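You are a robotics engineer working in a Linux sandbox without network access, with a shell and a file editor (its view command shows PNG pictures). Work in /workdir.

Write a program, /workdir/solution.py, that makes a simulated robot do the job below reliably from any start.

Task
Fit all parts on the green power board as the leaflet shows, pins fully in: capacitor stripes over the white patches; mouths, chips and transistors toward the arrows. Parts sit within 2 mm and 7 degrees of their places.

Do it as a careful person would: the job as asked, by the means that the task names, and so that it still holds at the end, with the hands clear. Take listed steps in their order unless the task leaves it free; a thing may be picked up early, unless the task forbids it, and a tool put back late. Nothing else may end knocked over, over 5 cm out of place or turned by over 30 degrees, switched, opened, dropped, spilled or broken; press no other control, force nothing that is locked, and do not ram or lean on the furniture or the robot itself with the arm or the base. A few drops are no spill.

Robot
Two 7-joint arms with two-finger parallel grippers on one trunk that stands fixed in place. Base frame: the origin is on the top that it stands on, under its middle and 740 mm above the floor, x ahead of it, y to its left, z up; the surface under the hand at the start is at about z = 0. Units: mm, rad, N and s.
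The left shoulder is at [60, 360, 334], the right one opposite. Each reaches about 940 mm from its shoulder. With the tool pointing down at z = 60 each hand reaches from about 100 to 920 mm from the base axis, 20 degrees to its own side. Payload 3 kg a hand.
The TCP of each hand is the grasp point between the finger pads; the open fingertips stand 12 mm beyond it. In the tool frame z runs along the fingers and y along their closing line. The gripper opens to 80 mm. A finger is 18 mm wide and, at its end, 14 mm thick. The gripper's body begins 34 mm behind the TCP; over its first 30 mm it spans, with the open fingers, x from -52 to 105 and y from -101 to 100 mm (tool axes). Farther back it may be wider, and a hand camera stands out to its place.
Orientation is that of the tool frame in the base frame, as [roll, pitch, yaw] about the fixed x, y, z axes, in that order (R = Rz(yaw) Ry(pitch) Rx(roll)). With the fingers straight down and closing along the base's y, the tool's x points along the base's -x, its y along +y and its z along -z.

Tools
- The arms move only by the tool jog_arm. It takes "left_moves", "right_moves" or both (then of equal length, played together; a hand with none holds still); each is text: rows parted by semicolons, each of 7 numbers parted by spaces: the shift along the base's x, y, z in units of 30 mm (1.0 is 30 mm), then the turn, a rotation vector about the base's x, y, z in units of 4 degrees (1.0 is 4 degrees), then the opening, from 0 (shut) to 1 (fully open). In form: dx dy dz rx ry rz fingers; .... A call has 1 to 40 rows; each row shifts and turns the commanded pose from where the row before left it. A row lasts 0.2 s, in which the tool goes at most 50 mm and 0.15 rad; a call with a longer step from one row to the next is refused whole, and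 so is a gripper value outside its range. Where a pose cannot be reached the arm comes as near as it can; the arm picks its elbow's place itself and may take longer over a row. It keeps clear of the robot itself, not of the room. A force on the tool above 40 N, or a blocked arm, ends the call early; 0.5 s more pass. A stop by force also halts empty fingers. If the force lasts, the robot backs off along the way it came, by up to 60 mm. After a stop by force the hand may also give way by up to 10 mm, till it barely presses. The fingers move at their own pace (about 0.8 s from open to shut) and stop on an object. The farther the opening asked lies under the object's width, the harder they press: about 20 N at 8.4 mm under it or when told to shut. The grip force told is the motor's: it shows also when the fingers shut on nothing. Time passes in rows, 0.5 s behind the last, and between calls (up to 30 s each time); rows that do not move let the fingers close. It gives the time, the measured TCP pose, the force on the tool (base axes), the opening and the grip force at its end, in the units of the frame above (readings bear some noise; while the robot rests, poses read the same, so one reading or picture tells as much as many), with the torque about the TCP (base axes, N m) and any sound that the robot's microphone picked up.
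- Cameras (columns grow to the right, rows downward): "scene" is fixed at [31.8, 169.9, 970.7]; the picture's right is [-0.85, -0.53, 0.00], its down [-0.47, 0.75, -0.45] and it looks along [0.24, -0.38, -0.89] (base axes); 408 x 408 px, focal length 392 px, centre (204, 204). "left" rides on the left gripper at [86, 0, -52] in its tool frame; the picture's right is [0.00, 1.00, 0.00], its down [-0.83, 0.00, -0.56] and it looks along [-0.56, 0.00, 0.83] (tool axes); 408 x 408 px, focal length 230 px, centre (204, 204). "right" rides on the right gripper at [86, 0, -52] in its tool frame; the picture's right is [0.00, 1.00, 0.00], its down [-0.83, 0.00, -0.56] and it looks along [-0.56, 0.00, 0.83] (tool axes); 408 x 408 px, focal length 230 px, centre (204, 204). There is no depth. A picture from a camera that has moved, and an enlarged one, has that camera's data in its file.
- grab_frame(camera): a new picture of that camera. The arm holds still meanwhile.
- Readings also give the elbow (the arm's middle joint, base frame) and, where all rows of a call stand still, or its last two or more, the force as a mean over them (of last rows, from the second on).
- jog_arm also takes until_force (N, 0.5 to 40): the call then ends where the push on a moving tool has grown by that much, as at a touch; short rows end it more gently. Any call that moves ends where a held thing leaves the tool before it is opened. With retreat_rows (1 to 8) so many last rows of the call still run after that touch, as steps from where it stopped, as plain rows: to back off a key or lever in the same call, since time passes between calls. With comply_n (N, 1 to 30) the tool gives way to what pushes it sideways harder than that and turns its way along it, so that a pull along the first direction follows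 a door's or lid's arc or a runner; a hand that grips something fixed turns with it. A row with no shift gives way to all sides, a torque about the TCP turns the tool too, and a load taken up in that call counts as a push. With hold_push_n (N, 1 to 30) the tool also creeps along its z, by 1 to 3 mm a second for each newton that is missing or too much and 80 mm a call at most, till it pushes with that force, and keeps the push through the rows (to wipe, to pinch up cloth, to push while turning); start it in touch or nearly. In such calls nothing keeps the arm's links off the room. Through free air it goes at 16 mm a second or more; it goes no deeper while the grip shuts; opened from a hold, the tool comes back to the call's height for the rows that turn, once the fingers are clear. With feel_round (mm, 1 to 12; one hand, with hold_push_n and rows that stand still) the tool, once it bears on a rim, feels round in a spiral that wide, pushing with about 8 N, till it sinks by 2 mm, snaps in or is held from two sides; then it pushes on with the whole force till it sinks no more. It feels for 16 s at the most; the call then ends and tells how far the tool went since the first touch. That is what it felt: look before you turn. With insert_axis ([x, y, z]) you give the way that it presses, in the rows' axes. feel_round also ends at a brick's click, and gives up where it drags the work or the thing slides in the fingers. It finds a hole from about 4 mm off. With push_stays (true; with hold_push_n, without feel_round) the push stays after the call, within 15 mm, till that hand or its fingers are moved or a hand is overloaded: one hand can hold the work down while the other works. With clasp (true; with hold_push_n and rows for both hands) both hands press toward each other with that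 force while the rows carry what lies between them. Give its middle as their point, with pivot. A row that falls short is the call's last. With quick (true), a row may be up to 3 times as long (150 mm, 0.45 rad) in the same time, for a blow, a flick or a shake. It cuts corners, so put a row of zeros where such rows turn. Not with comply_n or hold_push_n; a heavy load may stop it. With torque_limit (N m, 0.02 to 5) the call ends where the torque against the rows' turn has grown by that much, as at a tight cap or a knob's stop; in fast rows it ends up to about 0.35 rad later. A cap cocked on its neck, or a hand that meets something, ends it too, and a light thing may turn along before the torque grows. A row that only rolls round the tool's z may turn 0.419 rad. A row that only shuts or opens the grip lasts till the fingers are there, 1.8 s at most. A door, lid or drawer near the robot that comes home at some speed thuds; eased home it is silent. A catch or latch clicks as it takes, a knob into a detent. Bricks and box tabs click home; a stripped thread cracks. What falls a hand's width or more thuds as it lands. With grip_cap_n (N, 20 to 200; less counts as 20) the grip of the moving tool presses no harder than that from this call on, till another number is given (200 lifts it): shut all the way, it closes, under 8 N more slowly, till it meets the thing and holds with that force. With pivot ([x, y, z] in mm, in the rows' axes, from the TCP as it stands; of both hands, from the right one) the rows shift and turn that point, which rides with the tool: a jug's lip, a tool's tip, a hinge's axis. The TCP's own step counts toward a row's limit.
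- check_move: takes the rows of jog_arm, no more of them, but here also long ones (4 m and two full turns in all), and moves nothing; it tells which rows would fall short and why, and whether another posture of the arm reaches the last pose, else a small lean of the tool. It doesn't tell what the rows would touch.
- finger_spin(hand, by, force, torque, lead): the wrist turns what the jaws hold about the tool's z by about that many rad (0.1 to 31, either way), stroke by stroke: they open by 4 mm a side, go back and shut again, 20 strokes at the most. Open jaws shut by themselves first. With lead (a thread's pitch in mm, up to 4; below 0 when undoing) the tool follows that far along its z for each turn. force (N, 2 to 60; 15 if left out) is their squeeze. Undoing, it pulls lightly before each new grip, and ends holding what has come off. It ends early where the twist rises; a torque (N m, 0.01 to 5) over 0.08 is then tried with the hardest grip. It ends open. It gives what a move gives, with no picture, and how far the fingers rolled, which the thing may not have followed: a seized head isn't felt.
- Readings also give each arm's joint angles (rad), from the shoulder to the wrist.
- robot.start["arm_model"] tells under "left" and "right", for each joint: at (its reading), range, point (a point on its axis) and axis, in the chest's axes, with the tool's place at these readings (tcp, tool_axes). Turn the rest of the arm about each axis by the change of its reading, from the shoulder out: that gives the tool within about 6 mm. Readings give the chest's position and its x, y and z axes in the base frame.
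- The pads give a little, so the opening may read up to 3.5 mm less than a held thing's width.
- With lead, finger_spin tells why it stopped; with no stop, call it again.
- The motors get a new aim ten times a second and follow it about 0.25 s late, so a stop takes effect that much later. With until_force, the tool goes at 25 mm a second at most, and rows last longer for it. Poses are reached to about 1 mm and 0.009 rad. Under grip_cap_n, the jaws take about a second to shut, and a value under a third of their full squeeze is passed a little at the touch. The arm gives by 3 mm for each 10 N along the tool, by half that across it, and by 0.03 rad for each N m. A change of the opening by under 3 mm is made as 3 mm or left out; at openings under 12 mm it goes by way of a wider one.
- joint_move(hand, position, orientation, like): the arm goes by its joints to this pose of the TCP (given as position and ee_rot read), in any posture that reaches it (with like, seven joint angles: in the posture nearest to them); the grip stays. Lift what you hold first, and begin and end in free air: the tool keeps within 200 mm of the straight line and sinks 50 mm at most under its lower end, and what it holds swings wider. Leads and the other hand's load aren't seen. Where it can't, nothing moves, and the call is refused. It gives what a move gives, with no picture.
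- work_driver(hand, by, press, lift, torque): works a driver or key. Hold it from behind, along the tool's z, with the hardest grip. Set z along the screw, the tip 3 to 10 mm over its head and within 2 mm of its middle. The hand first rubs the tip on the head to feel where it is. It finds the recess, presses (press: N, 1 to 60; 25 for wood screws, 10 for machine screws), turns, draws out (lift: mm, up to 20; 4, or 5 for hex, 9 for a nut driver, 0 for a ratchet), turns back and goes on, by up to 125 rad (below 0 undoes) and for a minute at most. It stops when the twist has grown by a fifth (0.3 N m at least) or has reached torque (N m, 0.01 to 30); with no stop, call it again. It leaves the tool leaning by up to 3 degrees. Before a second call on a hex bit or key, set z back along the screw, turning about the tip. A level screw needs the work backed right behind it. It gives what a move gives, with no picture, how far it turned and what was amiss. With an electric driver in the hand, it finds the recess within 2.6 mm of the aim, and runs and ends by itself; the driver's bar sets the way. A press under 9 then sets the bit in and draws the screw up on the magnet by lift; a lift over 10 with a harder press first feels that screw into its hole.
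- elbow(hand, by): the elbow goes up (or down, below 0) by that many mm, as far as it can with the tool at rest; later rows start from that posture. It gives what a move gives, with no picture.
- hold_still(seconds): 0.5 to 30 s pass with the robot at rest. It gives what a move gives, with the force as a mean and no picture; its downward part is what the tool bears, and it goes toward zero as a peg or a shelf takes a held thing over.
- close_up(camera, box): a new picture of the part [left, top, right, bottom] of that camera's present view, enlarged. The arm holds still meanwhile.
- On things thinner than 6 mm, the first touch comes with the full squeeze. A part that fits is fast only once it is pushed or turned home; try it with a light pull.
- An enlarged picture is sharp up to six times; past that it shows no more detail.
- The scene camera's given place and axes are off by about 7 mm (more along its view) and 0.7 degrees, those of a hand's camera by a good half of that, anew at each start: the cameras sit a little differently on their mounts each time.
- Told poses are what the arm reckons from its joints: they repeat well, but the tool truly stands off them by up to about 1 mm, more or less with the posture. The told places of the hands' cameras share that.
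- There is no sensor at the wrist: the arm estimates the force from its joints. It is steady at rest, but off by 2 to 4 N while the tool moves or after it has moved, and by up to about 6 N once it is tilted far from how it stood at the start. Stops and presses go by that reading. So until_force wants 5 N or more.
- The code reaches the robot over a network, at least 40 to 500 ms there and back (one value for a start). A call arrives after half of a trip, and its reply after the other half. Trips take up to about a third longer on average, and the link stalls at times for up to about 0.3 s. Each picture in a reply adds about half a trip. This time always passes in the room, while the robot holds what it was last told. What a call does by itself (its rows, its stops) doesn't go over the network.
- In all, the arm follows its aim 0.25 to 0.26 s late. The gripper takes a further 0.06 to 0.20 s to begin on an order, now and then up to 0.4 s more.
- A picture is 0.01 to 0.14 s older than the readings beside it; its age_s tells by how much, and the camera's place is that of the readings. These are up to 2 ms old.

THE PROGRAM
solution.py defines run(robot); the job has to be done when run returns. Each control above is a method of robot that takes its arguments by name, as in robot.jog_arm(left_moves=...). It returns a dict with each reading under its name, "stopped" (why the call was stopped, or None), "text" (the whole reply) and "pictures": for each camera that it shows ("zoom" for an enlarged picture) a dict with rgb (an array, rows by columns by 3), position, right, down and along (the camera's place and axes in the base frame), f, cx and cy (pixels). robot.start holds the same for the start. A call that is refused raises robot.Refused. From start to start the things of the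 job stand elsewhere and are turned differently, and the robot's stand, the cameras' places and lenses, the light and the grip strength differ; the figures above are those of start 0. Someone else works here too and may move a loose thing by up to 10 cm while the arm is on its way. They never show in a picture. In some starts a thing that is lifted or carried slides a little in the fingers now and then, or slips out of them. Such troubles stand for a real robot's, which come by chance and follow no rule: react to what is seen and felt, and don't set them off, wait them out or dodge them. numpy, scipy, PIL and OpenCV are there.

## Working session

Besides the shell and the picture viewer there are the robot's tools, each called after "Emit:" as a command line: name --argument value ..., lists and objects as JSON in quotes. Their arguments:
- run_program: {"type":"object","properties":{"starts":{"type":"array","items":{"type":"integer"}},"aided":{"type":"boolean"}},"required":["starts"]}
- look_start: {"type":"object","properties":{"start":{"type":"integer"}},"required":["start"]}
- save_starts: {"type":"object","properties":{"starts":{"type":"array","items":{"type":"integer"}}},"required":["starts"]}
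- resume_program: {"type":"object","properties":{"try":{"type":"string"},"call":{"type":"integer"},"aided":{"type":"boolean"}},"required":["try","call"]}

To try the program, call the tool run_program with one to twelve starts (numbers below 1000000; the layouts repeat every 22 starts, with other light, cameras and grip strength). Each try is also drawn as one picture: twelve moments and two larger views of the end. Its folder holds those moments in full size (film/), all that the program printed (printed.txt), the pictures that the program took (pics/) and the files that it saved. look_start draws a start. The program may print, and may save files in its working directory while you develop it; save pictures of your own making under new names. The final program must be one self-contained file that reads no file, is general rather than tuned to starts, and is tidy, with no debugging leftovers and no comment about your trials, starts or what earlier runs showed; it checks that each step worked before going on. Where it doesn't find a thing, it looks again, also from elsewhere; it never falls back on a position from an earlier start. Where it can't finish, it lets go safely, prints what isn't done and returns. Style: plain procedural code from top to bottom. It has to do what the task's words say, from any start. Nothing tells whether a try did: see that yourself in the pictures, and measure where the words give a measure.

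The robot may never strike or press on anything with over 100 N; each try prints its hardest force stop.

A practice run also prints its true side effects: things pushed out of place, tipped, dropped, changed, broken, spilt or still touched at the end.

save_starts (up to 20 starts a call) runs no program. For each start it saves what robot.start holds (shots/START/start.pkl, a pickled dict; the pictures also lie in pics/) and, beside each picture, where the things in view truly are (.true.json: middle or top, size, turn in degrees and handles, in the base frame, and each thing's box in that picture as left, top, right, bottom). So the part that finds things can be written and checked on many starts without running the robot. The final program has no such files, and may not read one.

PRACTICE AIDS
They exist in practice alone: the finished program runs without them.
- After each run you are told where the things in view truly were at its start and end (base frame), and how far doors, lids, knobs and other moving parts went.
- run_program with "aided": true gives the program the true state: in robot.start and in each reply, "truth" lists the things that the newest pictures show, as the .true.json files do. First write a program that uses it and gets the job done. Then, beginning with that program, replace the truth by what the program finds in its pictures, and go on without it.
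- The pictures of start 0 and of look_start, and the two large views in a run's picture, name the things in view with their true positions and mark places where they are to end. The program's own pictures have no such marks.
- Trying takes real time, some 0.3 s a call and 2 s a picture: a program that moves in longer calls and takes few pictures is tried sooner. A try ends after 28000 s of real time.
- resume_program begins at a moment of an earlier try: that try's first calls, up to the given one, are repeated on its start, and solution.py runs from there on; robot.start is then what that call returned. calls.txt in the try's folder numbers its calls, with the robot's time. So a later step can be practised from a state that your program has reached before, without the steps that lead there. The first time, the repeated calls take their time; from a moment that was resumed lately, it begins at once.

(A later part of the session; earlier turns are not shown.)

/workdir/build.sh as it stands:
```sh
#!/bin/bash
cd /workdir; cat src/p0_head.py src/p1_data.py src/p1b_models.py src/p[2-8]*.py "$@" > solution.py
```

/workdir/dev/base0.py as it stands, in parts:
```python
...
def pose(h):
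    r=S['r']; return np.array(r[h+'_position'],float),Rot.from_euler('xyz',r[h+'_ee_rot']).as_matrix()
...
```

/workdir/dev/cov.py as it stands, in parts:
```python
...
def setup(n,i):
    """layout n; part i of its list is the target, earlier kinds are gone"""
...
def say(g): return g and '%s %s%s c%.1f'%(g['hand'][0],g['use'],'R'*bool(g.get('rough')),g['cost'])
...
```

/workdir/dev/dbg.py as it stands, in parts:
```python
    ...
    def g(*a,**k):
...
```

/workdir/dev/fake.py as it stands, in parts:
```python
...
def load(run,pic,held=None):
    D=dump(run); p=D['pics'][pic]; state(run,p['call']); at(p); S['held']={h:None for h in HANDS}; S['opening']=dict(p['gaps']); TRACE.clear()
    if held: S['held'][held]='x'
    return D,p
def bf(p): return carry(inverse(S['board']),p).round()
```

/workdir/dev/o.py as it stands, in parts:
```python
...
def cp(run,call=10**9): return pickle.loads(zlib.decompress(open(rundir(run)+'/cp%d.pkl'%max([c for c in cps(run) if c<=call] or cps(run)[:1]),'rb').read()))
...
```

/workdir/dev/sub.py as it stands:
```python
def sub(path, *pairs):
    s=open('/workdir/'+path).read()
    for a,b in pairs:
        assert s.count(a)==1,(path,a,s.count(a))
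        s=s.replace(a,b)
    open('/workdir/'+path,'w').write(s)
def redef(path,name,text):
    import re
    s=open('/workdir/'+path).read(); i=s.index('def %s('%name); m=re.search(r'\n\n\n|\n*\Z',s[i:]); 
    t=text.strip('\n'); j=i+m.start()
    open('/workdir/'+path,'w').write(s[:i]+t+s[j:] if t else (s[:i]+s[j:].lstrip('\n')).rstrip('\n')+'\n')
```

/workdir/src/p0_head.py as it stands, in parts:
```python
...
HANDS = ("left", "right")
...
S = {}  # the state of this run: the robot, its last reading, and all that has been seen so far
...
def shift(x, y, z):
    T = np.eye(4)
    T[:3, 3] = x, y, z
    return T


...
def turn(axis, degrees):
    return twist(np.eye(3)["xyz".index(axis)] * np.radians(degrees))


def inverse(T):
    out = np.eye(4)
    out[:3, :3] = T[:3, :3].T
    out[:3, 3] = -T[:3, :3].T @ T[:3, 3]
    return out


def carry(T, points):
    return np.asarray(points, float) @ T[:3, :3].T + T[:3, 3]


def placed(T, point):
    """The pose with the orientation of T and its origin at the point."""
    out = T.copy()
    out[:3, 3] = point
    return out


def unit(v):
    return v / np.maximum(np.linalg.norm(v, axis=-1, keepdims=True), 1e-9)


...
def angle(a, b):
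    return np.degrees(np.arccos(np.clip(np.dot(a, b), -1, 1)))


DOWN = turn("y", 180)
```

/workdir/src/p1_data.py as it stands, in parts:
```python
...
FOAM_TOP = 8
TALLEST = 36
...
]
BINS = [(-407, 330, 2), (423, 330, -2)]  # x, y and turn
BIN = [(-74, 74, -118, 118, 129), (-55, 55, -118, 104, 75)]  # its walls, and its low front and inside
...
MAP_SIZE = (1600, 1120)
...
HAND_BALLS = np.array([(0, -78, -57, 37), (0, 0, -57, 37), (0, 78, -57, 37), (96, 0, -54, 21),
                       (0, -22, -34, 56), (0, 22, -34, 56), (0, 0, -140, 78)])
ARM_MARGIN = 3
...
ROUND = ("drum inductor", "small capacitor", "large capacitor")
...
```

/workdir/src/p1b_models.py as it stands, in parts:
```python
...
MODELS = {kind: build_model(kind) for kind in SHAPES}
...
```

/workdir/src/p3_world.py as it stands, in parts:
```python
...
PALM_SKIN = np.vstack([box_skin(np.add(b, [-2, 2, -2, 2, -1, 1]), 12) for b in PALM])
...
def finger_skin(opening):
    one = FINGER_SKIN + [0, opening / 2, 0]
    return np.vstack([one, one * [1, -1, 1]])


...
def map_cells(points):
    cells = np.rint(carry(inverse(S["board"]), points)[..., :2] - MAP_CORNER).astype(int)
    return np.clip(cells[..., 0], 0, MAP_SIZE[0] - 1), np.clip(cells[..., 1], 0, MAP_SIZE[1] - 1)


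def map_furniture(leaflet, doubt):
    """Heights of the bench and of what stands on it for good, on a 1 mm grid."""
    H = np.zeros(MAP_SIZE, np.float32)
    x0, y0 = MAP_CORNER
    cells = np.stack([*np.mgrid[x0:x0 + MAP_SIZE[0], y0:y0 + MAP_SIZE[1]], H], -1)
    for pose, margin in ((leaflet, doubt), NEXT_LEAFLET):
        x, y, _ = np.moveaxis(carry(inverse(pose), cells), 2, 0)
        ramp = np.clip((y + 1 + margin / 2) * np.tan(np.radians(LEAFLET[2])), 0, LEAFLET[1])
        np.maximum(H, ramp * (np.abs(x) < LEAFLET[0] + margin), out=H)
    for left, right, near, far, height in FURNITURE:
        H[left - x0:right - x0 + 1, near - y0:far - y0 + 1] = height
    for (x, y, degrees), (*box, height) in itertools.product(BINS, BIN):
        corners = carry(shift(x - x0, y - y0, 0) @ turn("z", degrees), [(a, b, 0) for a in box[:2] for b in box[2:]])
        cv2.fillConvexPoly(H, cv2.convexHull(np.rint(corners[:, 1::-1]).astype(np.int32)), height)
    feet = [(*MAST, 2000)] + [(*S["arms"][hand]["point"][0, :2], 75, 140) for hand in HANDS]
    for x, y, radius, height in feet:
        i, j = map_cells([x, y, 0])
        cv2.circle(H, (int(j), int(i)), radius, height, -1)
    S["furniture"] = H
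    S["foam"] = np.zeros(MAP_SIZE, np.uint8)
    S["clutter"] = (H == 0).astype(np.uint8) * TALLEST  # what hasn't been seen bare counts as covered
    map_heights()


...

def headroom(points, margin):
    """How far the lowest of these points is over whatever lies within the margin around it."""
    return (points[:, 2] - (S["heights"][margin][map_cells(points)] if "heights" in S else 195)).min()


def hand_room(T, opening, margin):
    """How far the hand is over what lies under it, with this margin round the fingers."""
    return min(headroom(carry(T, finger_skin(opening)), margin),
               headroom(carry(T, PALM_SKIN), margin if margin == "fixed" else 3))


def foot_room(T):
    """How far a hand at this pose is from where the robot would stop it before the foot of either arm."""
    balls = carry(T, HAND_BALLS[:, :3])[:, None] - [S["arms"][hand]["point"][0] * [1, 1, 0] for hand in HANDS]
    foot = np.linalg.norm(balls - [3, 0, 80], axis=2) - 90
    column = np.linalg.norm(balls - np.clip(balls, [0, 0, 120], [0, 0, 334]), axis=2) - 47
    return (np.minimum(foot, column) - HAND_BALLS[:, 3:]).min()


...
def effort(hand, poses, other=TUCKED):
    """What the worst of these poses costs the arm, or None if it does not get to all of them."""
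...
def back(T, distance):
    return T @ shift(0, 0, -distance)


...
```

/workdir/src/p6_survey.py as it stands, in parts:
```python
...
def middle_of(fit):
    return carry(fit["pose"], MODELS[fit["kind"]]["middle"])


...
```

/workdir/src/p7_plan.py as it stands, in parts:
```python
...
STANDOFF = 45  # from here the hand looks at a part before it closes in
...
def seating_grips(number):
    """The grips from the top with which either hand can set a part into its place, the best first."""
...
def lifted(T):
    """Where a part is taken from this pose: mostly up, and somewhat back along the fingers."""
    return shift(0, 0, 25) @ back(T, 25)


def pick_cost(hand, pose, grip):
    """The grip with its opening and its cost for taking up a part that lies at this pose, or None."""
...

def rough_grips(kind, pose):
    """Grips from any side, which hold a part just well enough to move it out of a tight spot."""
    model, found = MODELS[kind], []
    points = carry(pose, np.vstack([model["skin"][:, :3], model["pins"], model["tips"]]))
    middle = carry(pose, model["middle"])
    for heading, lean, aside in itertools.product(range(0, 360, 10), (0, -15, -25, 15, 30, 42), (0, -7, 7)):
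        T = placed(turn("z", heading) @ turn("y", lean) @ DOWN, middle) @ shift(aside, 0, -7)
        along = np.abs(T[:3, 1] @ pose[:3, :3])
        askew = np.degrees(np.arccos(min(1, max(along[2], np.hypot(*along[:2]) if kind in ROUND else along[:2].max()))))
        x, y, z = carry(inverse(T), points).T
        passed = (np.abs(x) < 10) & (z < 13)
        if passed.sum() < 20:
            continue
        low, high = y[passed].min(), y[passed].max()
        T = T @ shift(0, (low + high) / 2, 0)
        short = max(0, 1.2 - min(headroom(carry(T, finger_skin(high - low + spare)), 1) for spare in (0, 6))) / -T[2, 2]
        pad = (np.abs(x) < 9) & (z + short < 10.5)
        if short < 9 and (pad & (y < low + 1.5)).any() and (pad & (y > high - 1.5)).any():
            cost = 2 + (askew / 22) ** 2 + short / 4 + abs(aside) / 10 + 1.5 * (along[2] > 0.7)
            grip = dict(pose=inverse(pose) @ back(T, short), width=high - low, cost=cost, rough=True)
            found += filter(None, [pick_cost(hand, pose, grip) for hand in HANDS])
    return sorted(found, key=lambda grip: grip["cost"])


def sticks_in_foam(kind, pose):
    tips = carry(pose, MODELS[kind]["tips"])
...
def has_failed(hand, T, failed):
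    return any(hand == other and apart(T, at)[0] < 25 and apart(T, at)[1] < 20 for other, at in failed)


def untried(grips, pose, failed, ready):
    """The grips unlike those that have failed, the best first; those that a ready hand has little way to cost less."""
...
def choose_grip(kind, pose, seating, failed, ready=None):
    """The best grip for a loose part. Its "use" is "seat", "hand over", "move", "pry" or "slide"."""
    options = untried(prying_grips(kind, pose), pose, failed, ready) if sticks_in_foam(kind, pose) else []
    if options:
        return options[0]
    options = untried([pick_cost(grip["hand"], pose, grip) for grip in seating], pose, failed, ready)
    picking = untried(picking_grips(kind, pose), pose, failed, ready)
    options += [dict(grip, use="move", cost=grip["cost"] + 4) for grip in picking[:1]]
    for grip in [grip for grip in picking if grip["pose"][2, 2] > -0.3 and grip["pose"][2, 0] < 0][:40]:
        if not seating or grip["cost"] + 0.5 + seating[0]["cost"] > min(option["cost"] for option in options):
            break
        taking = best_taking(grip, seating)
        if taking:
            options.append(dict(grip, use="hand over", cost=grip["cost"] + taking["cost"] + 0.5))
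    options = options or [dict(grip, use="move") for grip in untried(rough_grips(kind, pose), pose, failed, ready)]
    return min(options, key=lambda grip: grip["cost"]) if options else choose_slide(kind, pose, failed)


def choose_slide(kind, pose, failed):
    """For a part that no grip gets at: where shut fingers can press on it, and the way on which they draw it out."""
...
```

```bash
cd /workdir; cat src/p6_survey.py dev/dbg.py dev/full.py dev/cov.py
```

```text
# ---------------------------------------------------------------- looking for the loose parts

SURVEY = [(-390, -160), (-390, 150), (-130, 150), (-130, -160), (130, -160), (130, 150), (390, 150), (390, -160)]
FARTHER = [(-620, -160), (-620, 150), (-280, 300), (0, 0), (280, 300), (500, 0), (280, -330), (0, -300), (-280, -330)]
FROM_ABOVE = [(400, 90), (400, 70), (330, 60)]  # distances and elevations of the camera
FROM_ASIDE = [(340, 65), (340, 55), (300, 90)]
FROM_NEAR = [(230, 90), (230, 75), (320, 90), (320, 70), (230, 60), (400, 60)]


def pixel_grid(view):
    return np.stack(np.meshgrid(*[np.arange(len(view["rgb"]))] * 2), -1)


def open_bench(view):
    """The pixels of a picture in which neither furniture nor the hand's own fingers hide the bench."""
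    pixels, fingers = pixel_grid(view), np.zeros(view["bare"].shape, np.uint8)
    for side in (1, -1):
        boxes = [(-13, 13, -3, 21, -15, 15), (-16, 16, 5, 55, -40, -15)]
        corners = np.vstack([block("black", b[0:2], b[2:4], b[4:6])[1] for b in boxes]) + [0, view["gap"] / 2, 0]
        outline = np.rint(project(view, carry(view["tool"], corners * [1, side, 1]))).astype(np.int32)
        cv2.fillConvexPoly(fingers, cv2.convexHull(outline), 1)
    hidden = [S["furniture"][map_cells(on_level(view, pixels, z))] > z for z in (10, 20, 45, 75, 100, 128, 180)]
    return ~np.any(hidden, axis=0) & (fingers == 0)


def things_in(view):
    """The pixels that show neither mat nor foam, without specks, seams and the holes in the foam."""
    scale = view["f"] / view["camera"][2, 3]
    mask = cv2.morphologyEx((view["bare"] < 0.3).astype(np.uint8), cv2.MORPH_CLOSE, disc(0.7 * scale))
    return cv2.morphologyEx(mask, cv2.MORPH_OPEN, disc(2.8 * scale))


def silhouette(fit, view, margin):
    """The pixels of a fitted part, and those within a margin of it."""
    outline = np.rint(project(view, carry(fit["pose"], MODELS[fit["kind"]]["corners"]))).astype(np.int32)
    own = cv2.fillConvexPoly(np.zeros(view["bare"].shape, np.uint8), cv2.convexHull(outline), 1)
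    return cv2.dilate(own, disc(margin * view["f"] / view["camera"][2, 3])) > 0


def surroundings(fit, view):
    """The shares of bare bench, and of the part's own colour, just round a fit."""
    around = silhouette(fit, view, 4) & ~silhouette(fit, view, 2)
    if not around.any():
        return 0, 1
    bare = view["bare"][around]
    return bare.mean(), (likeness(view["rgb"][around], MARKS[fit["kind"]][0][0]) * (1 - bare)).mean()


def stands_out(fit, view):
    """Whether a fit is a thing of its own, and not just a corner of something bigger of its colour."""
    return surroundings(fit, view)[1] < 0.4


def note_bench(view, without=None):
    """Enters in the maps where a picture shows foam and loose things, leaving out the part of one fit."""
    things, usable = things_in(view), open_bench(view).astype(np.uint8)
    i, j = map_cells(on_level(view, [(0, 0), (0, 407), (407, 0), (407, 407)], 0))
    i, j = np.meshgrid(np.arange(i.min(), i.max() + 1), np.arange(j.min(), j.max() + 1), indexing="ij")
    cells = np.stack([i + MAP_CORNER[0], j + MAP_CORNER[1], np.full_like(i, FOAM_TOP)], -1)
    pixels = project(view, carry(S["board"], cells))
    seen = sample(usable, pixels, cv2.BORDER_CONSTANT) > 0
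    known = seen & (sample(view["pads"] | (1 - things), pixels) > 0)
    S["foam"][i[known], j[known]] = sample(view["pads"], pixels)[known]
    if without:
        things[silhouette(without, view, 3)] = 0
    S["clutter"][i[seen], j[seen]] = TALLEST * sample(things, pixels)[seen]
    underside = carry(without["pose"], MODELS[without["kind"]]["corners"])[:, 2].min() if without else 0
    if underside > FOAM_TOP + 3:  # what the part lies on is no higher than that
        near = np.linalg.norm((carry(S["board"], cells) - middle_of(without))[..., :2], axis=2) < 40
        S["clutter"][i[near], j[near]] = np.minimum(S["clutter"][i[near], j[near]], int(underside))


def rough_fit(kind, view, spot, reach):
    tries = [refine(kind, set_down(kind, T, view["camera"][:3, 3]), [view], (3, 2), trust=ON_BENCH)
             for _, T in match_templates(kind, view, spot, reach, RESTING)[:2]]
    return max(tries, key=lambda f: f["score"])


def spot_parts(view, kinds):
    """Rough fits of all parts of these kinds that a picture from far above may show."""
    scale = view["f"] / view["camera"][2, 3]
    things = things_in(view)
    things[cv2.dilate(cv2.morphologyEx(things, cv2.MORPH_OPEN, disc(24 * scale)), disc(scale)) > 0] = 0
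    things *= open_bench(view)
    fits = []
    for kind in kinds:
        spots = []
        for where, least in [(likeness(view["rgb"], paint), least) for paint, least in MARKS[kind]] + [(view["pads"], 100)]:
            painted = (where * things).astype(np.float32)
            density, area = cv2.GaussianBlur(painted, (0, 0), 7 * scale), cv2.boxFilter(painted, -1, (int(40 * scale),) * 2) * 1600
            peaks = (area > least) & (density > least / 700) & (density == cv2.dilate(density, disc(11 * scale)))
            for spot in on_level(view, np.argwhere(peaks)[:, ::-1], 12):
                if all(np.linalg.norm(spot - other) > 10 for other in spots):
                    spots.append(spot)
        fits += [rough_fit(kind, view, spot, 14) for spot in spots]
    return [f for f in fits if f["colours"] > 0.1 and stands_out(f, view)]


def middle_of(fit):
    return carry(fit["pose"], MODELS[fit["kind"]]["middle"])


def lies_near(fit, spot, distance):
    return np.linalg.norm((middle_of(fit) - spot)[:2]) < distance


def is_loose(fit):
    """Whether a fit is not just one of the parts that are in the board already."""
    return not any(lies_near(fit, (S["board"] @ place_pose(n))[:3, 3], 11) for n in S["fitted"])


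def quality(fit):
    return fit["colours"] + 2 * fit["edges"]


def sort_out(fits):
    """The fits, the best first, with a mark on those whose place a better one explains."""
    kept = []
    for fit in sorted(fits, key=lambda f: -f["score"]):
        near = [other for other in kept if lies_near(other, middle_of(fit), 14)]
        if all(other["kind"] != fit["kind"] for other in near):
            kept.append(dict(fit, rival=bool(near)))
    return sorted(kept, key=lambda f: f["rival"] - quality(f))


def convincing(fit):
    return fit["colours"] > 0.05 and fit["edges"] > 0.25


def take_stock(view, kinds):
    """Notes what a picture from above shows: foam, things in the way, and parts of these kinds."""
    note_bench(view)
    S["seen"] = sort_out(S["seen"] + spot_parts(view, kinds))
    map_heights()


def scan(target, kinds, stands):
    """Looks over a stretch of the bench for parts of these kinds."""
    view = look(target * [1, 1, 0], 190, stands)
    if view:
        take_stock(view, kinds)


def scan_board(kind):
    """Looks for a part that has fallen on the board."""
    view = look(S["board"][:3, 3], 150, FROM_ASIDE[::-1])
    spots = carry(S["board"], [(x, y, BOARD_TOP + 8) for x in range(-120, 121, 30) for y in range(-60, 61, 30)])
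    fits = [rough_fit(kind, view, spot, 18) for spot in spots] if view else []
    S["seen"] = sort_out(S["seen"] + sort_out([f for f in fits if is_loose(f) and convincing(f)])[:2])


def survey(kinds, spots, stands):
    for x, y in spots:
        scan(carry(S["board"], [x, y, 0]), kinds, stands)


def examine(candidate):
    """A close look at a part that was seen from afar: its likeliest fits and the picture, or None if it is not there."""
    kind, spot = candidate["kind"], middle_of(candidate)
    S["seen"] = [fit for fit in S["seen"] if fit is not candidate]
    view = look(spot, 80, FROM_NEAR)
    for reach in (16, 60) if view else ():
        fits = recognise(kind, view, spot, reach)
        if np.linalg.norm(middle_of(fits[0]) - spot) > 12:
            fits = sorted(fits + recognise(kind, view, middle_of(fits[0]), 12), key=merit, reverse=True)[:4]
        if not (convincing(fits[0]) and quality(fits[0]) > 0.9 and is_loose(fits[0]) and stands_out(fits[0], view)):
            continue
        there = middle_of(fits[0])
        rivals = [recognise(other, view, there, 14)[0]
                  for other in {f["kind"] for f in S["seen"] if lies_near(f, there, 14)} - {kind}]
        if all(rival["score"] < fits[0]["score"] or not lies_near(rival, there, 12) for rival in rivals):
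            aside = surroundings(fits[0], view)[0] < 0.4 and look(there, 60, [(200, 55), (260, 55), (260, 45)])
            if aside:
                fits[0] = best_height(fits[0], [view, dict(aside, slack=np.eye(3))])
            S["seen"] = [f for f in S["seen"] if not lies_near(f, there, 12)]
            note_bench(view, fits[0])
            map_heights()
            return fits, view
    return None


def locate(kind):
    """Finds a loose part of this kind, looking farther and farther afield."""
    lost = S.pop("lost at", [])
    if lost:
        for spot in np.linspace(*lost, 1 + int(np.linalg.norm((lost[0] - lost[1])[:2]) / 150)):
            scan(spot, [kind], FROM_ASIDE[::-1])
        scan_board(kind)
    for stage in range(7):
        missed = []
        while candidate := next((fit for fit in S["seen"] if fit["kind"] == kind), None):
            if found := examine(candidate):
                return found
            missed.append(middle_of(candidate))
        if stage == 0 and missed:
            scan(missed[0], [kind], FROM_ASIDE[::-1])
        elif stage == 2:
            scan_board(kind)
        elif 0 < stage < 6:
            survey([kind], FARTHER if stage in (3, 5) else SURVEY, FROM_ABOVE if stage < 4 else FROM_ASIDE)
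    return None

import time as _t, pickle as _pk, collections as _co, traceback as _tb, re as _re, zlib as _z
np.set_printoptions(precision=2,suppress=True,linewidth=160)
_T=_co.defaultdict(lambda:[0,0.]); _LOG=open('log.txt','w'); _PF=open('pics.pkl','wb'); _EF=open('ev.pkl','wb'); _D=[0]; _NP=[0]; _CNT=_co.Counter()
_NAMES={'blue relay':'relay','yellow film capacitor':'film capacitor','large transformer':'transformer','red control card':'control card'}
def log(*a): print('%4d %4.0f'%(S.get('calls',0),S['reading']['t']),' '*_D[0],*a,file=_LOG,flush=True)
_command=command
def command(name,**k):
    t=_t.time(); held=dict(S['held'])
    try: r=_command(name,**k); S['calls']=S.get('calls',0)+1
    except S['robot'].Refused as e:
        log('REFUSED',name,k.get('hand'),np.round(k.get('position',0)),str(e)[:70]); raise
    finally: _T[name][0]+=1; _T[name][1]+=_t.time()-t
    if r.get('truth') is not None: S['truth']=r['truth']
    if r.get('stopped') and 'as much as was asked' not in r['stopped']:
        log('STOP',name,S.get('tag'),r['stopped'][:110],tool('left')[:3,3].round(),tool('right')[:3,3].round()); _CNT['STOP']+=1
    if held!=S['held']: log('LOST',S.get('tag'),held,S['lost at'][0].round()); _CNT['LOST']+=1
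    m=_re.search(r'[^.\n]*(thud|sound|click|crack)[^.\n]*',r.get('text',''))
    if m: log('SOUND',m.group(0)[:120]); _CNT['SOUND']+=1
    return r
_photograph=photograph
def photograph(hand,target,radius):
    v=_photograph(hand,target,radius); v['n']=_NP[0]; _NP[0]+=1
    d={k:x for k,x in v.items() if k not in('bare','pads')}
    _pk.dump(dict(d,rgb=cv2.imencode('.png',v['rgb'].round().astype(np.uint8))[1],truth=S.get('truth'),target=np.array(target),tag=S.get('tag'),call=S['calls'],joints={h:joints(h) for h in HANDS},tools={h:tool(h) for h in HANDS},gaps={h:gap(h) for h in HANDS},fitted=list(S['fitted'])),_PF); _PF.flush(); return v
def _slim(x):
    if isinstance(x,dict): return {k:_slim(v) for k,v in x.items() if k not in('rgb','bare','pads')}
    if isinstance(x,(list,tuple)): return [_slim(v) for v in x[:6]]
    return x
def _true(kind,p):
    c=[(np.linalg.norm(np.array(x['centre'])[:2]-p[:2]),i) for i,x in enumerate(S.get('truth') or []) if _NAMES.get(x['name'],x['name'])==kind and 'centre' in x]
    return (min(c)[0],S['truth'][min(c)[1]]) if c else (None,None)
def _say(x):
    if isinstance(x,dict) and 'score' in x:
        return '<%s %s t%.0f s%.0f c%.2f e%.2f p%.2f>'%(x['kind'][:7],' '.join('%.0f'%v for v in middle_of(x)),angle(x['pose'][:3,2],[0,0,1]),x['score'],x['colours'],x['edges'],x.get('pins',0))
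    if isinstance(x,dict) and 'width' in x: return '{%s %s w%.0f%s c%.1f %s sl%.0f cl%.0f}'%(x.get('hand')[0],x.get('use','B')+'R'*bool(x.get('rough')),x['width'],'+%.0f'%(x['opening']-x['width']) if 'opening' in x else '',x['cost'],' '.join('%.1f'%v for v in x['pose'][:3,3]),angle(x['pose'][:3,2],[0,0,-1]),np.degrees(np.arctan2(-x['pose'][0,1],x['pose'][1,1])))
    if isinstance(x,dict) and 'camera' in x: return 'pic%d'%x['n']
    if isinstance(x,np.ndarray): return '('+' '.join('%.0f'%v for v in (x[:3,3] if x.shape==(4,4) else x.ravel()))+')'
    if isinstance(x,(list,tuple)): return '['+' '.join(_say(v) for v in x[:3])+']' if len(x)<5 and not(x and isinstance(x[0],dict) and 'score' in x[0]) else '[%d %s]'%(len(x),_say(x[0]))
    return str(x)
def _wrap(name,args=(),tag=False,only=None,extra=None):
    f=globals()[name]
    def g(*a,**k):
        old=S.get('tag'); t=_t.process_time(); c=S.get('calls',0); n=_NP[0]
        if tag: S['tag']=name
        _D[0]+=1
        try: r=f(*a,**k)
        finally: _D[0]-=1; S['tag']=old
        if only is None or only(r):
            _CNT[name]+=1
            log(name,*[_say(a[i]) for i in args],'->',_say(r),extra(a,r) if extra else '','p%d-%d'%(n,_NP[0]-1) if _NP[0]>n else '','cpu%.0f'%(_t.process_time()-t) if _t.process_time()-t>8 else '')
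            _pk.dump((name,_slim(a),_slim(r),c,S.get('calls',0),list(S['fitted']),n,_NP[0]),_EF); _EF.flush()
        return r
    globals()[name]=g
def _vs(f):
    d,x=_true(f['kind'],middle_of(f))
    return '' if d is None else 'T:d%.0f dz%.0f t%d'%(d,carry(f['pose'],MODELS[f['kind']]['middle']-[0,0,2.2])[2]-x['centre'][2],x.get('tilt',-1))
_gaps=lambda a,r:'g%.1f/%.1f'%(gap('left'),gap('right'))
_wrap('examine',(0,),True,extra=lambda a,r:_vs(r[0][0]) if r else _vs(a[0]))
_wrap('look_again',(),True,extra=lambda a,r:_vs(r or a[1][0]))
for _n,_a in (('take_hold',()),('pry',()),('hand_over',()),('inspect',())): _wrap(_n,_a,True,extra=_gaps)
_wrap('foam_follows',(),True,extra=lambda a,r:'F%s'%np.round(S['reading'][a[0]+'_wrist_force']).astype(int)); _wrap('foam_shift')
for _n,_a in (('survey',()),('scan',(0,)),('scan_board',()),('slide',(1,)),('put_down',()),('set_in',(2,)),('sight_place',()),('peck',()),('calibrate',(0,)),('has_slipped',())): _wrap(_n,_a,True)
for _n,_a in (('make_room',(0,)),('measure_held',(2,)),('own_fit',()),('seating_grips',(0,)),('sits',(0,1))): _wrap(_n,_a)
_wrap('choose_grip',(),only=lambda r:_D[0]<2 and S.get('tag')!='put_down')
for _n,_a in (('travel',(0,1)),('meet',(0,)),('meeting',()),('rest_spot',()),('seatable',()),('look',(0,)),('park',(0,)),('convincing',())): _wrap(_n,_a,only=lambda r,_n=_n:(r is None or r is False or r is np.False_) and _n!='convincing')
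_follow=follow
def follow(hand,poses,step=42.,**o):
    r=_follow(hand,poses,step,**o)
    if S.get('tag') in('slide','pry') or not r: log('follow',hand[0],r,'M%.2f'%np.linalg.norm(S['reading'][hand+'_moment']),o.get('until_force',''),'off',difference(poses[-1],tool(hand))[:3].round(1),'F',S['reading'][hand+'_wrist_force'],'' if r or S['reading']['stopped'] else ' '.join(_re.findall(r'[^.\n]*(?:short|would meet|reach)[^.\n]*',S['reading']['text']))[:140])
    return r
def _verdict(n):
    kind=PLACES[n][0]; P=S['board']@place_pose(n); d,x=_true(kind,P[:3,3])
    if d is None or d>20: return None,'?'
    m=180 if kind in EITHER_WAY else 360; e=(x['yaw']-np.degrees(np.arctan2(P[1,0],P[0,0]))+m/2)%m-m/2
    return d<3 and abs(e)<7 and x['tilt']<5 and x['foot_top_z'][0]<19.5,'d%.1f y%.0f t%d z%d'%(d,e,x['tilt'],x['foot_top_z'][0])
_confirm=confirm
def confirm(n,hand=None):
    S['tag']='confirm'; r=_confirm(n,hand); S['tag']=None; ok,text=_verdict(n); log('CONFIRM',n,r,'truth',ok,text)
    if ok is not None and ok!=r: _CNT['wrong verdict %d'%n]+=1
    return r if not TRUST_TRUTH or not S.get('truth') else (r or ok is not False) if ok is not False or r else False
def checkpoint():
    keep={k:v for k,v in S.items() if k not in('robot','reading','heights','furniture','truth')}
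    open('cp%d.pkl'%S['calls'],'wb').write(_z.compress(_pk.dumps(keep),1))
_locate=locate
def locate(kind):
    checkpoint(); log('--- locate',kind); return _locate(kind)
_fit_part=fit_part
def fit_part(n):
    t=S['reading']['t']; c=_CNT.copy(); log('=====',n,PLACES[n][0]); r=_fit_part(n); d=_CNT-c
    log('RESULT',n,r,'%.0fs'%(S['reading']['t']-t),' '.join('%s%d'%(k,d[k]) for k,lim in(('examine',1),('pry',0),('slide',0),('put_down',0),('inspect',1),('peck',1),('survey',0),('LOST',0),('STOP',0),('travel',0)) if d[k]>lim)); return r
def restore(robot,path):
    S.update(_pk.loads(_z.decompress(open(path,'rb').read()))); S.update(robot=robot,reading=robot.start); f,c=S['foam'],S['clutter']
    map_furniture(S['leaflet'],5); S.update(foam=f,clutter=c); map_heights()
TRUST_TRUTH=True
TRUST_TRUTH=False
_wrap('check_board',(),True); _wrap('strike_off',(0,))
_run=run
def run(robot):
    import glob
    try:
        if robot.start['t']>1:
            restore(robot,glob.glob('/workdir/runs/%s/cp%d.pkl'%RESUME)[0])
            for n in NUMBERS or missing():
                if n not in S['fitted']: fit_part(n)
            if not NUMBERS: check_board()
            finish()
        else: _run(robot)
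    except Exception: log(_tb.format_exc()); print(_tb.format_exc()[-500:])
    checkpoint(); log('END',missing(),dict(_CNT)); print('missing',missing(),'cpu',round(_t.process_time()))
NUMBERS=[]
exec(open('/workdir/dev/fake.py').read())
cv2.setNumThreads(1)
C=pickle.load(open('/workdir/dev/cov.pkl','rb')); KINDS=[p[0] for p in PLACES]; _cur=[None]
def setup(n,i):
    """layout n; part i of its list is the target, earlier kinds are gone"""
    if _cur[0]!=n:
        st=pickle.loads(zlib.decompress(C[n]['state'])); S.clear(); S.update(st); map_furniture(C[n]['leaflet'],5); _cur[:]=n,st['clutter'],st['foam']
    parts=C[n]['parts']; me=parts[i]; foot=np.zeros(MAP_SIZE,np.float32)
    for p in parts: draw_part(foot,p['kind'],shift(0,0,5)@p['pose'])
    S['foam']=_cur[2].copy(); S['clutter']=_cur[1]*(grown(foot,12)==0); foot[:]=0
    i_,j_=map_cells(middle_of(me)); m=np.zeros(MAP_SIZE,np.uint8); cv2.circle(m,(int(j_),int(i_)),90,1,-1); m[:900-370,:560+200]=0; S['clutter'][m>0]=0
    rest=[p for p in parts if p is not me and KINDS.index(p['kind'])>=KINDS.index(me['kind'])]
    for p in rest: draw_part(foot,p['kind'],shift(0,0,5)@p['pose'])
    S['clutter'][grown(foot,2)>0]=TALLEST; S['seen']=[dict(p,rival=False) for p in rest]; number=KINDS.index(me['kind']); S['fitted']=list(range(number)); map_heights()
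    S['reading']={}; S['opening']={h:40 for h in HANDS}
    for h in HANDS: setq(h,TUCKED); S['reading'][h+'_finger_gap']=40
    return me['kind'],me['pose'],number
def say(g): return g and '%s %s%s c%.1f'%(g['hand'][0],g['use'],'R'*bool(g.get('rough')),g['cost'])
if __name__=='__main__' and len(sys.argv)>1 and sys.argv[1] in '01':
    for n in range(int(sys.argv[1]),22,2):
        res=[]; t=time.process_time(); cache={}
        for i in range(len(C[n]['parts'])):
            k,pose,number=setup(n,i); cache.setdefault(number,None); seat=cache[number]=cache[number] or seating_grips(number)
            g=choose_grip(k,pose,seat,[])
            if not g or g['use'] not in('seat','hand over'): res.append('%d:%s%s %s'%(i,k[:7],middle_of(dict(kind=k,pose=pose))[:2].round().astype(int).tolist(),say(g)))
        print(n,'%.0fs'%(time.process_time()-t),' | '.join(res),flush=True)
```

```bash
cd /workdir; cat dev/e7.py dev/sub.py dev/load.py dev/fake.py; sed -n 1,60p src/p4_cam.py
```

```text
def run(robot):
    S.update({"robot": robot, "reading": robot.start, "working": "right", "fitted": [], "seen": [], "setbacks": []})
    S.update(held={hand: None for hand in HANDS}, aim={hand: tool(hand) for hand in HANDS}, opening={hand: gap(hand) for hand in HANDS})
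    read_arm_model(); read_mounts()
    for hand in HANDS: park(hand)
    find_board(); map_furniture(shift(0,250,0),20)
    index=0 if S['board'][1,3]>-100 else 1; hand=HANDS[index]; side=1-2*index
    x,y,deg=BINS[index]; pose=S['board']@shift(x,y,0)@turn('z',deg)
    look(carry(pose,[side*72,-60,100]),130,[(250,40),(250,50),(250,70)])
    look(carry(pose,[side*72,0,129]),60,[(150,90),(200,90)])
    work_with(hand)
    T=min((pose@shift(side*72,-20,117)@turn('z',h)@DOWN for h in (90,270)),key=lambda T:effort(hand,[T]) if effort(hand,[T]) is not None else 99)
    log(T.round(2)); S['opening'][hand]=40
    travel(hand,back(T,60)); set_fingers(hand,40); photograph(hand,T[:3,3],60)
    log(follow(hand,[T],step=8,until_force=10),tool(hand)[:3,3]); set_fingers(hand,0); log(gap(hand),S['reading'][hand+'_wrist_force']); photograph(hand,T[:3,3],200)
    end=shift(*S['board'][:3,:3]@[-side*70,0,0])@T
    log(follow(hand,[end],step=5,until_force=12),tool(hand)[:3,3],S['reading'][hand+'_wrist_force'],S['reading'][hand+'_moment']); photograph(hand,T[:3,3],200)
    log([x for x in S.get('truth') or [] if 'bin' in x['name']])
    log(follow(hand,[T],step=5,until_force=12),tool(hand)[:3,3],S['reading'][hand+'_wrist_force'])
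    set_fingers(hand,40); follow(hand,[back(T,70)]); photograph(hand,T[:3,3],200); log([x for x in S.get('truth') or [] if 'bin' in x['name']])
def sub(path, *pairs):
    s=open('/workdir/'+path).read()
    for a,b in pairs:
        assert s.count(a)==1,(path,a,s.count(a))
        s=s.replace(a,b)
    open('/workdir/'+path,'w').write(s)
def redef(path,name,text):
    import re
    s=open('/workdir/'+path).read(); i=s.index('def %s('%name); m=re.search(r'\n\n\n|\n*\Z',s[i:]); 
    t=text.strip('\n'); j=i+m.start()
    open('/workdir/'+path,'w').write(s[:i]+t+s[j:] if t else (s[:i]+s[j:].lstrip('\n')).rstrip('\n')+'\n')
import glob as _g,time
exec(open('/workdir/dev/o.py').read())
for _f in sorted(_g.glob('/workdir/src/p*.py')): exec(compile(open(_f).read(),_f,'exec'))
SILK=np.ones(3)
NAMES={'blue relay':'relay','yellow film capacitor':'film capacitor','large transformer':'transformer','red control card':'control card'}
def V(p): return mark_bench(dict(p,gap=p["gaps"][p["hand"]],rgb=p["rgb"].astype(np.float32),blinds=p.get("blinds",[(S["board"],CARRIER)])))
def world(D):
    S.update(D['S']); S['fitted']=[]; S['seen']=[]; map_furniture(); [note_bench(V(p)) for p in D['pics'] if p['tag']=='survey']; map_heights()
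def overlay(fit,view,size=300,rad=32,draw=True,gam=.75):
    m=MODELS[fit['kind']]; view=shifted(view,fit['wobble']); c=carry(fit['pose'],m['middle']); px=project(view,c); s=size/2/(view['f']*rad/np.linalg.norm(c-view['camera'][:3,3]))
    A=np.array([[s,0,size/2-s*px[0]],[0,s,size/2-s*px[1]]]); im=cv2.warpAffine(view['rgb'],A,(size,size),flags=cv2.INTER_CUBIC); im=(255*(np.clip(im,0,255)/255)**gam).astype(np.uint8)
    if draw:
      for me,col in ((measure_edges,(0,255,255)),(measure_pins,(255,0,255))):
        r=me(m,fit['pose'],view,.6)
        for p,e,o in zip(project(view,r[:,:3])@A[:,:2].T+A[:,2],r[:,7],r[:,6]):
            cv2.circle(im,(int(p[0]*16),int(p[1]*16)),12,col if e>.25 and abs(o)<.4 else (255,60,0),-1,cv2.LINE_AA,4)
      cv2.putText(im,'%.0f c%.2f e%.2f p%.2f'%(fit['score'],fit['colours'],fit['edges'],fit['pins']),(2,12),0,.42,(255,255,255))
    return im
def desc(f):
    T=f['pose']; return '%-16s %s tilt %.0f sc %.0f c%.2f e%.2f p%.2f'%(f['kind'],carry(T,MODELS[f['kind']]['middle']-[0,0,2.2]).round(1),angle(T[:3,2],[0,0,1]),f['score'],f['colours'],f['edges'],f['pins'])
def state(run,call=10**9):
    S.pop('leaflet',None); S.update(cp(run,call)); f,c=S['foam'],S['clutter']; map_furniture(S.get('leaflet',pickle.load(open('/workdir/dev/layouts.pkl','rb'))[int(rundir(run).split('start')[-1])%22]['leaflet']),5); S.update(foam=f,clutter=c); map_heights()
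def at(p):
    S['reading']={}
    for h in HANDS: S['reading'].update({h+'_position':p['tools'][h][:3,3],h+'_ee_rot':Rotation.from_matrix(p['tools'][h][:3,:3]).as_euler('xyz'),h+'_joint angles':p['joints'][h],h+'_finger_gap':p['gaps'][h]}); S['aim'][h]=p['tools'][h]
exec(open('/workdir/dev/load.py').read())
TRACE=[]
def setq(h,q):
    T=forward(h,q)[0]; S['reading'].update({h+'_position':T[:3,3],h+'_ee_rot':Rotation.from_matrix(T[:3,:3]).as_euler('xyz'),h+'_joint angles':np.array(q)}); S['aim'][h]=T
def follow(hand,poses,step=42.,**o):
    for T in poses:
        for P in line(S['aim'][hand],T):
            q=posture(hand,P,joints(hand))
            if q is None or np.abs(q-joints(hand)).max()>1: TRACE.append(('fail',hand)); return False
            setq(hand,q)
    TRACE.append(('line',hand,joints(hand))); return True
def swing(hand,end): TRACE.append(('swing',hand,joints(hand),end)); setq(hand,end); return True
def load(run,pic,held=None):
    D=dump(run); p=D['pics'][pic]; state(run,p['call']); at(p); S['held']={h:None for h in HANDS}; S['opening']=dict(p['gaps']); TRACE.clear()
    if held: S['held'][held]='x'
    return D,p
def bf(p): return carry(inverse(S['board']),p).round()

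# ---------------------------------------------------------------- pictures

def read_mounts():
    """Where the cameras sit on the hands, as told; calibrate() corrects this."""
    S["mount"], S["lens"], S["balance"] = {}, {}, {}
    for hand in HANDS:
        picture = S["robot"].start["pictures"][hand]
        camera = shift(*picture["position"])
        axes = np.array([picture["right"], picture["down"], picture["along"]]).T
        camera[:3, :3] = Rotation.from_matrix(axes).as_matrix()
        S["mount"][hand] = inverse(tool(hand)) @ camera
        S["lens"][hand] = dict(f=picture["f"], centre=np.array([picture["cx"], picture["cy"]]),
                               size=picture["rgb"].shape[0])
        S["balance"][hand] = np.ones(3)


def project(view, points):
    """Pixel positions (pixel middles are whole numbers) of points."""
    p = carry(inverse(view["camera"]), points)
    return view["centre"] + view["f"] * p[..., :2] / np.maximum(p[..., 2:], 1)


def on_level(view, pixels, z):
    """Where the rays through these pixels meet a level plane."""
    flat = (np.asarray(pixels, float) - view["centre"]) / view["f"]
    rays = np.concatenate([flat, np.ones_like(flat[..., :1])], -1) @ view["camera"][:3, :3].T
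    return view["camera"][:3, 3] + rays * (z - view["camera"][2, 3]) / rays[..., 2:]


def photograph(hand, target, radius):
    """An enlarged picture of all within a radius of a point, by the hand's camera as it stands."""
    lens = dict(S["lens"][hand], camera=tool(hand) @ S["mount"][hand])
    depth = carry(inverse(lens["camera"]), target)[2]
    half = np.clip(lens["f"] * radius / depth, lens["size"] / 12, lens["size"] / 2)
    middle = np.clip(project(lens, target), half, lens["size"] - half)
    box = [int(round(x)) for x in (*(middle - half), *(middle + half))]
    picture = command("close_up", camera=hand, box=box)["pictures"]["zoom"]
    rgb = np.clip(picture["rgb"] * S["balance"][hand], 0, 255).astype(np.float32)
    blinds = [(tool(h), finger_pack(round(gap(h)))) for h in HANDS if apart(tool(h), shift(*target))[0] < 150]
    return mark_bench(dict(rgb=rgb, camera=lens["camera"], f=picture["f"], hand=hand, tool=tool(hand), gap=gap(hand),
                           centre=np.array([picture["cx"], picture["cy"]]) - 0.5,
                           blinds=blinds + ([(S["board"], CARRIER)] if "board" in S else [])))


def finger_pack(opening):
    return packed([block("black", b[0:2], b[2:4], b[4:6])[1] for b in finger_boxes(opening, opening) + [-0.6, 0.6] * 3])


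def sample(image, pixels, border=cv2.BORDER_REPLICATE):
    pixels = pixels.astype(np.float32)
    return cv2.remap(image, pixels[..., 0], pixels[..., 1], cv2.INTER_LINEAR, borderMode=border)


def viewpoints(hand, target, distance, elevation):
    """Tool poses from which the hand's camera sees a point, with their costs, the cheapest first."""
    found = []
    for bearing in range(0, 360, 30) if elevation < 90 else (0,):
        eye = target + distance * carry(turn("z", bearing) @ turn("y", elevation), [-1, 0, 0])
        if "heights" in S and headroom(np.linspace(target, eye, 12)[3:], 0) < 0:
```

```bash
cd /workdir; cp -r src src_bak_2015; cat > /tmp/ed1.py <<'EOF'
import sys; sys.path.insert(0,'/workdir/dev')
from sub import *
sub('src/p1_data.py',('BINS = [(-407, 330, 2), (423, 330, -2)]  # x, y and turn','BINS = [(-407, 330, 2, 100), (423, 330, -2, 75)]  # x, y, turn, and the room that each has to its outer side'))
sub('src/p3_world.py',
('''    for (x, y, degrees), (*box, height) in itertools.product(BINS, BIN):
        corners = carry(shift(x - x0, y - y0, 0) @ turn("z", degrees), [(a, b, 0) for a in box[:2] for b in box[2:]])
''','''    for index, (*box, height) in itertools.product((0, 1), BIN):
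        corners = carry(shift(-x0, -y0, 0) @ bin_pose(index), [(a, b, 0) for a in box[:2] for b in box[2:]])
'''),
('''    S["furniture"] = H
    S["foam"] = np.zeros(MAP_SIZE, np.uint8)
    S["clutter"] = (H == 0).astype(np.uint8) * TALLEST  # what hasn't been seen bare counts as covered
''','''    unseen = S.get("furniture", 1) > 0  # what hasn't been seen bare counts as covered
    S["clutter"] = (np.where(unseen, TALLEST, S.get("clutter", 0)) * (H == 0)).astype(np.uint8)
    S["furniture"], S["foam"] = H, S.get("foam", np.zeros(MAP_SIZE, np.uint8))
'''),
('''def map_furniture(leaflet, doubt):''','''def bin_pose(index):
    x, y, degrees, _ = BINS[index]
    return shift(x + np.sign(x) * S["bins aside"][index], y, 0) @ turn("z", degrees)


def map_furniture(leaflet, doubt):'''))
redef('src/p3_world.py','foot_room','''
def ball_room(middles):
    """How far the hand's balls, at these places, are from where the robot stops them before the foot of either arm."""
    balls = middles[..., None, :] - [S["arms"][hand]["point"][0] * [1, 1, 0] for hand in HANDS]
    foot = np.linalg.norm(balls - [3, 0, 80], axis=-1) - 90
    column = np.linalg.norm(balls - np.clip(balls, [0, 0, 120], [0, 0, 334]), axis=-1) - 47
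    return (np.minimum(foot, column) - HAND_BALLS[:, 3:]).min((-2, -1))


def foot_room(T):
    return ball_room(carry(T, HAND_BALLS[:, :3]))
''')
redef('src/p3_world.py','headroom','''
def headroom(points, margin):
    """How far the lowest of these points is over whatever lies within the margin around it."""
    return (points[..., 2] - (S["heights"][margin][map_cells(points)] if "heights" in S else 195)).min(-1)
''')
redef('src/p7_plan.py','rough_grips','''
def rough_grips(kind, pose):
    """Grips from any side, which hold a part just well enough to move it out of a tight spot; the best first."""
    model, found = MODELS[kind], []
    points, tips = carry(pose, np.vstack([model["skin"][::2, :3], model["pins"], model["tips"]])), carry(pose, model["tips"])
    middle = carry(pose, model["middle"])
    for heading, lean, roll, aside in itertools.product(range(0, 360, 10), (0, -15, -27, 15, 30, 42, 50), (0, -12, 12), (0, -7, 7, -13, 13)):
        T = placed(turn("z", heading) @ turn("y", lean) @ turn("x", roll) @ DOWN, middle) @ shift(aside, 0, -7)
        along = np.abs(T[:3, 1] @ pose[:3, :3])
        askew = np.degrees(np.arccos(min(1, max(along[2], np.hypot(*along[:2]) if kind in ROUND else along[:2].max()))))
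        x, y, z = carry(inverse(T), points).T
        passed, pins = (np.abs(x) < 10) & (z < 13), carry(inverse(T), tips)[:, 0]
        wedges = along[2] > 0.7 and all((np.abs(side * pins - 9.75) < 3).any() for side in (1, -1))
        if passed.sum() < 10 or wedges or foot_room(T) < -15:
            continue
        low, high = y[passed].min(), y[passed].max()
        T = T @ shift(0, (low + high) / 2, 0)
        short = max(0, 1.2 - min(headroom(carry(T, finger_skin(high - low + spare)), 1) for spare in (0, 6))) / -T[2, 2]
        pad = (np.abs(x) < 9) & (z + short < 10.5)
        if short < 12 and (pad & (y < low + 1.5)).any() and (pad & (y > high - 1.5)).any():
            cost = 2 + (askew / 22) ** 2 + short / 4 + (aside / 9) ** 2 + 1.5 * (along[2] > 0.7)
            found.append(dict(pose=inverse(pose) @ back(T, short), width=high - low, cost=cost, rough=True, use="move"))
    for grip in sorted(found, key=lambda grip: grip["cost"]):
        yield from filter(None, [pick_cost(hand, pose, grip) for hand in HANDS])
''')
redef('src/p7_plan.py','choose_slide','''
def push_ways(kind, pose):
    """The shifts along the bench that bring a part more into the open, the best first."""
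    points, middle = carry(pose, MODELS[kind]["skin"][::3, :3]), carry(pose, MODELS[kind]["middle"])
    H, ground = S["heights"][0], max(points[:, 2].min(), 0) + 3
    tall, low = (cv2.distanceTransform((H < z).astype(np.uint8), cv2.DIST_L2, 5) for z in (60, ground))
    openness, ways = np.minimum(tall / 100, 1) + np.minimum(low / 90, 0.5), []
    for heading, length in itertools.product(range(0, 360, 15), (25, 40, 60, 85)):
        way = carry(turn("z", heading), [length, 0, 0])
        swept = map_cells(points + np.linspace(12 / length * way, way, 8)[:, None])
        gain = openness[map_cells(middle + way)] - openness[map_cells(middle)]
        if gain > 0.05 and np.maximum(S["furniture"][swept], FOAM_TOP * S["foam"][swept]).max() < ground:
            ways.append((length / 500 - gain + 0.3 * (H[swept].max() > ground), way))
    return [way for _, way in sorted(ways, key=lambda item: item[0])]


def pushing_hands():
    """The hand in many attitudes, with a fingertip (or both, shut) on the origin: pose, opening, and points of that tip."""
    attitudes = itertools.product((0, -15, -27, 20, 40), (0, -15, 15), (0, 1, -1), range(0, 360, 15))
    for lean, roll, finger, heading in sorted(attitudes, key=lambda a: abs(a[0]) + abs(a[1]) + 10 * abs(a[2])):
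        if roll * finger >= 0:
            T, opening = turn("z", heading) @ turn("y", lean) @ turn("x", roll) @ DOWN, 80 * abs(finger)
            T = T @ shift(0, 47 * finger, -12)
            skin = finger_skin(opening)
            T = shift(0, 0, -carry(T, skin)[:, 2].min()) @ T
            yield T, opening, carry(T, np.resize(skin[skin[:, 1] * finger <= 0][::3], (len(skin[::3]), 3)))


def choose_push(kind, pose, failed):
    """For a part that no grip gets at: where a fingertip can stand beside it, and the way on which it shoves it out."""
    points, middle = carry(pose, MODELS[kind]["corners"]), carry(pose, MODELS[kind]["middle"])
    ground = FOAM_TOP * (points[:, 2].min() > FOAM_TOP / 2)
    poses, openings, tips = map(np.array, zip(*pushing_hands()))
    skins = np.array([carry(T, np.vstack([finger_skin(opening)[::7], PALM_SKIN[::9]])) for T, opening in zip(poses, openings)])
    balls = np.array([carry(T, HAND_BALLS[:, :3]) for T in poses])
    ahead, reaches = tips[..., 2] < points[:, 2].max() - ground + 2, {}
    for way in push_ways(kind, pose):
        along = unit(way)
        behind = np.where(ahead, tips @ along, 0).max(1) + ((middle - points) @ along).max() + 3
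        for aside in (0, 6, -6, 11, -11):
            starts = np.r_[middle[:2], ground + 1.6] + aside * np.cross([0, 0, 1], along) - behind[:, None] * along
            stroke, fit = way + 5 * along, np.arange(len(poses))
            for k in (1, 0, 0.5):
                fit = fit[ball_room(balls[fit] + (starts[fit] + k * stroke)[:, None]) > ARM_MARGIN + 1]
                fit = fit[headroom(skins[fit] + (starts[fit] + k * stroke)[:, None], 1) > 1]
            for i in fit[:40]:
                T = shift(*starts[i]) @ poses[i]
                path = [back(T, STANDOFF), T] + [shift(*k * stroke) @ T for k in (0.33, 0.67, 1)]
                path.append(lifted(path[-1]))
                for hand in sorted(HANDS, key=lambda hand: np.linalg.norm(S["arms"][hand]["point"][0] - middle)):
                    if not has_failed(hand, T, failed) and min(hand_room(P, openings[i], 1) for P in path) > 1 and effort(hand, path) is not None:
                        return dict(pose=inverse(pose) @ T, hand=hand, use="push", way=way, stroke=stroke, width=0, opening=openings[i], cost=9)
    return None
''')
sub('src/p7_plan.py',('''    options = options or [dict(grip, use="move") for grip in untried(rough_grips(kind, pose), pose, failed, ready)]
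    return min(options, key=lambda grip: grip["cost"]) if options else choose_slide(kind, pose, failed)''',
'''    if not options:
        rough = (grip for grip in rough_grips(kind, pose) if not has_failed(grip["hand"], pose @ grip["pose"], failed))
        options = untried(itertools.islice(rough, 12), pose, failed, ready)
    return min(options, key=lambda grip: grip["cost"]) if options else choose_push(kind, pose, failed)'''),
('"move", "pry" or "slide"','"move", "pry" or "push"'))
sub('dev/load.py',("SILK=np.ones(3)","SILK=np.ones(3); S['bins aside']=[0,0]"),("S.pop('leaflet',None); S.update(cp(run,call));","S.pop('leaflet',None); S['bins aside']=[0,0]; S.update(cp(run,call));"))
sub('dev/cov.py',("S.clear(); S.update(st);","S.clear(); S['bins aside']=[0,0]; S.update(st);"))
EOF
python3 /tmp/ed1.py
cat > dev/t1.py <<'EOF'
exec(open('/workdir/dev/cov.py').read())
for c in sys.argv[2:]:
    n,i=map(int,c.split(':')); k,pose,number=setup(n,i); seat=seating_grips(number); out=[]
    for step in range(4):
        t=time.process_time(); g=choose_grip(k,pose,seat,[]); m=middle_of(dict(kind=k,pose=pose))
        s='%s (%.0fs)'%(say(g),time.process_time()-t)
        if g and g['use']=='push':
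            T=pose@g['pose']; s+=' way%s op%d lean%.0f'%(g['way'][:2].round(),g['opening'],angle(T[:3,2],[0,0,-1])); pose=shift(*g['way'])@pose
        out.append(s)
        if not g or g['use']!='push': break
    print(c,k,m.round(),bf(m),' -> '.join(out),flush=True)
EOF
export OMP_NUM_THREADS=1; (timeout 550 python3 dev/t1.py x 0:12 11:17 14:12 19:4 11:4 9:11 14:16 10:1 4:7 8:4 8:11 > /tmp/a.txt 2>&1 &  timeout 550 python3 dev/t1.py x 1:9 1:11 12:15 17:0 18:1 10:6 17:10 19:3 17:2 21:9 12:7 > /tmp/b.txt 2>&1; wait); cat /tmp/a.txt /tmp/b.txt
```

```text
0:12 control card [  78. -532.    4.] [ 195. -242.    4.] r push c9.0 (1s) way[-43. -74.] op80 lean40 -> r moveR c6.7 (1s)
11:17 heat sink [ 114. -466.    6.] [ 230. -206.    6.] r moveR c9.3 (1s)
14:12 control card [  77. -531.    4.] [ 295. -243.    4.] r push c9.0 (1s) way[-43. -74.] op80 lean40 -> r moveR c8.4 (1s)
19:4 orange terminal [  81. -460.    7.] [ 274. -189.    7.] None (2s)
11:4 orange terminal [ 198. -351.    7.] [ 114. -122.    7.] None (1s)
9:11 small capacitor [494. 484.   8.] [-421.  173.    8.] l push c9.0 (3s) way[-6. 24.] op80 lean25 -> l push c9.0 (2s) way[-10. -39.] op80 lean21 -> l moveR c6.5 (2s)
14:16 large capacitor [ 512. -560.   12.] [323. 192.  12.] r push c9.0 (2s) way[-6. 24.] op0 lean25 -> r hand over c1.7 (1s)
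10:1 film capacitor [ 125. -176.    5.] [ -61. -195.    5.] l push c9.0 (1s) way[-30.  52.] op80 lean0 -> l hand over c2.7 (0s)
4:7 drum inductor [ 604. -394.    8.] [257. 284.   8.] r moveR c4.0 (3s)
8:4 orange terminal [ 172. -264.    7.] [  26. -149.    7.] l moveR c6.6 (1s)
8:11 small capacitor [572.  13.   8.] [-249.  253.    8.] r moveR c5.3 (3s)
1:9 small capacitor [590. 249.   8.] [-286.  270.    8.] l push c9.0 (3s) way[24. -6.] op80 lean25 -> None (3s)
1:11 small capacitor [643. 230.   8.] [-266.  323.    8.] None (3s)
12:15 large capacitor [569. 265.  12.] [-302.  250.   12.] None (3s)
17:0 relay [609. 326.  11.] [-263.  290.   11.] None (4s)
18:1 film capacitor [577. 252.   5.] [-290.  256.    5.] None (3s)
10:6 drum inductor [ 292. -387.   15.] [150. -28.  15.] r moveR c6.4 (2s)
17:10 small capacitor [262. 205.  13.] [-143.  -57.   13.] r moveR c4.1 (2s)
19:3 fuse holder [ 481. -228.    6.] [ 40. 211.   6.] l moveR c7.0 (1s)
17:2 film capacitor [557. 343.   5.] [-281.  238.    5.] l moveR c8.1 (2s)
21:9 small capacitor [315. 444.   8.] [-480.   48.    8.] l moveR c6.5 (2s)
12:7 drum inductor [  81. -233.    8.] [ 195. -239.    8.] l moveR c8.6 (1s)
```

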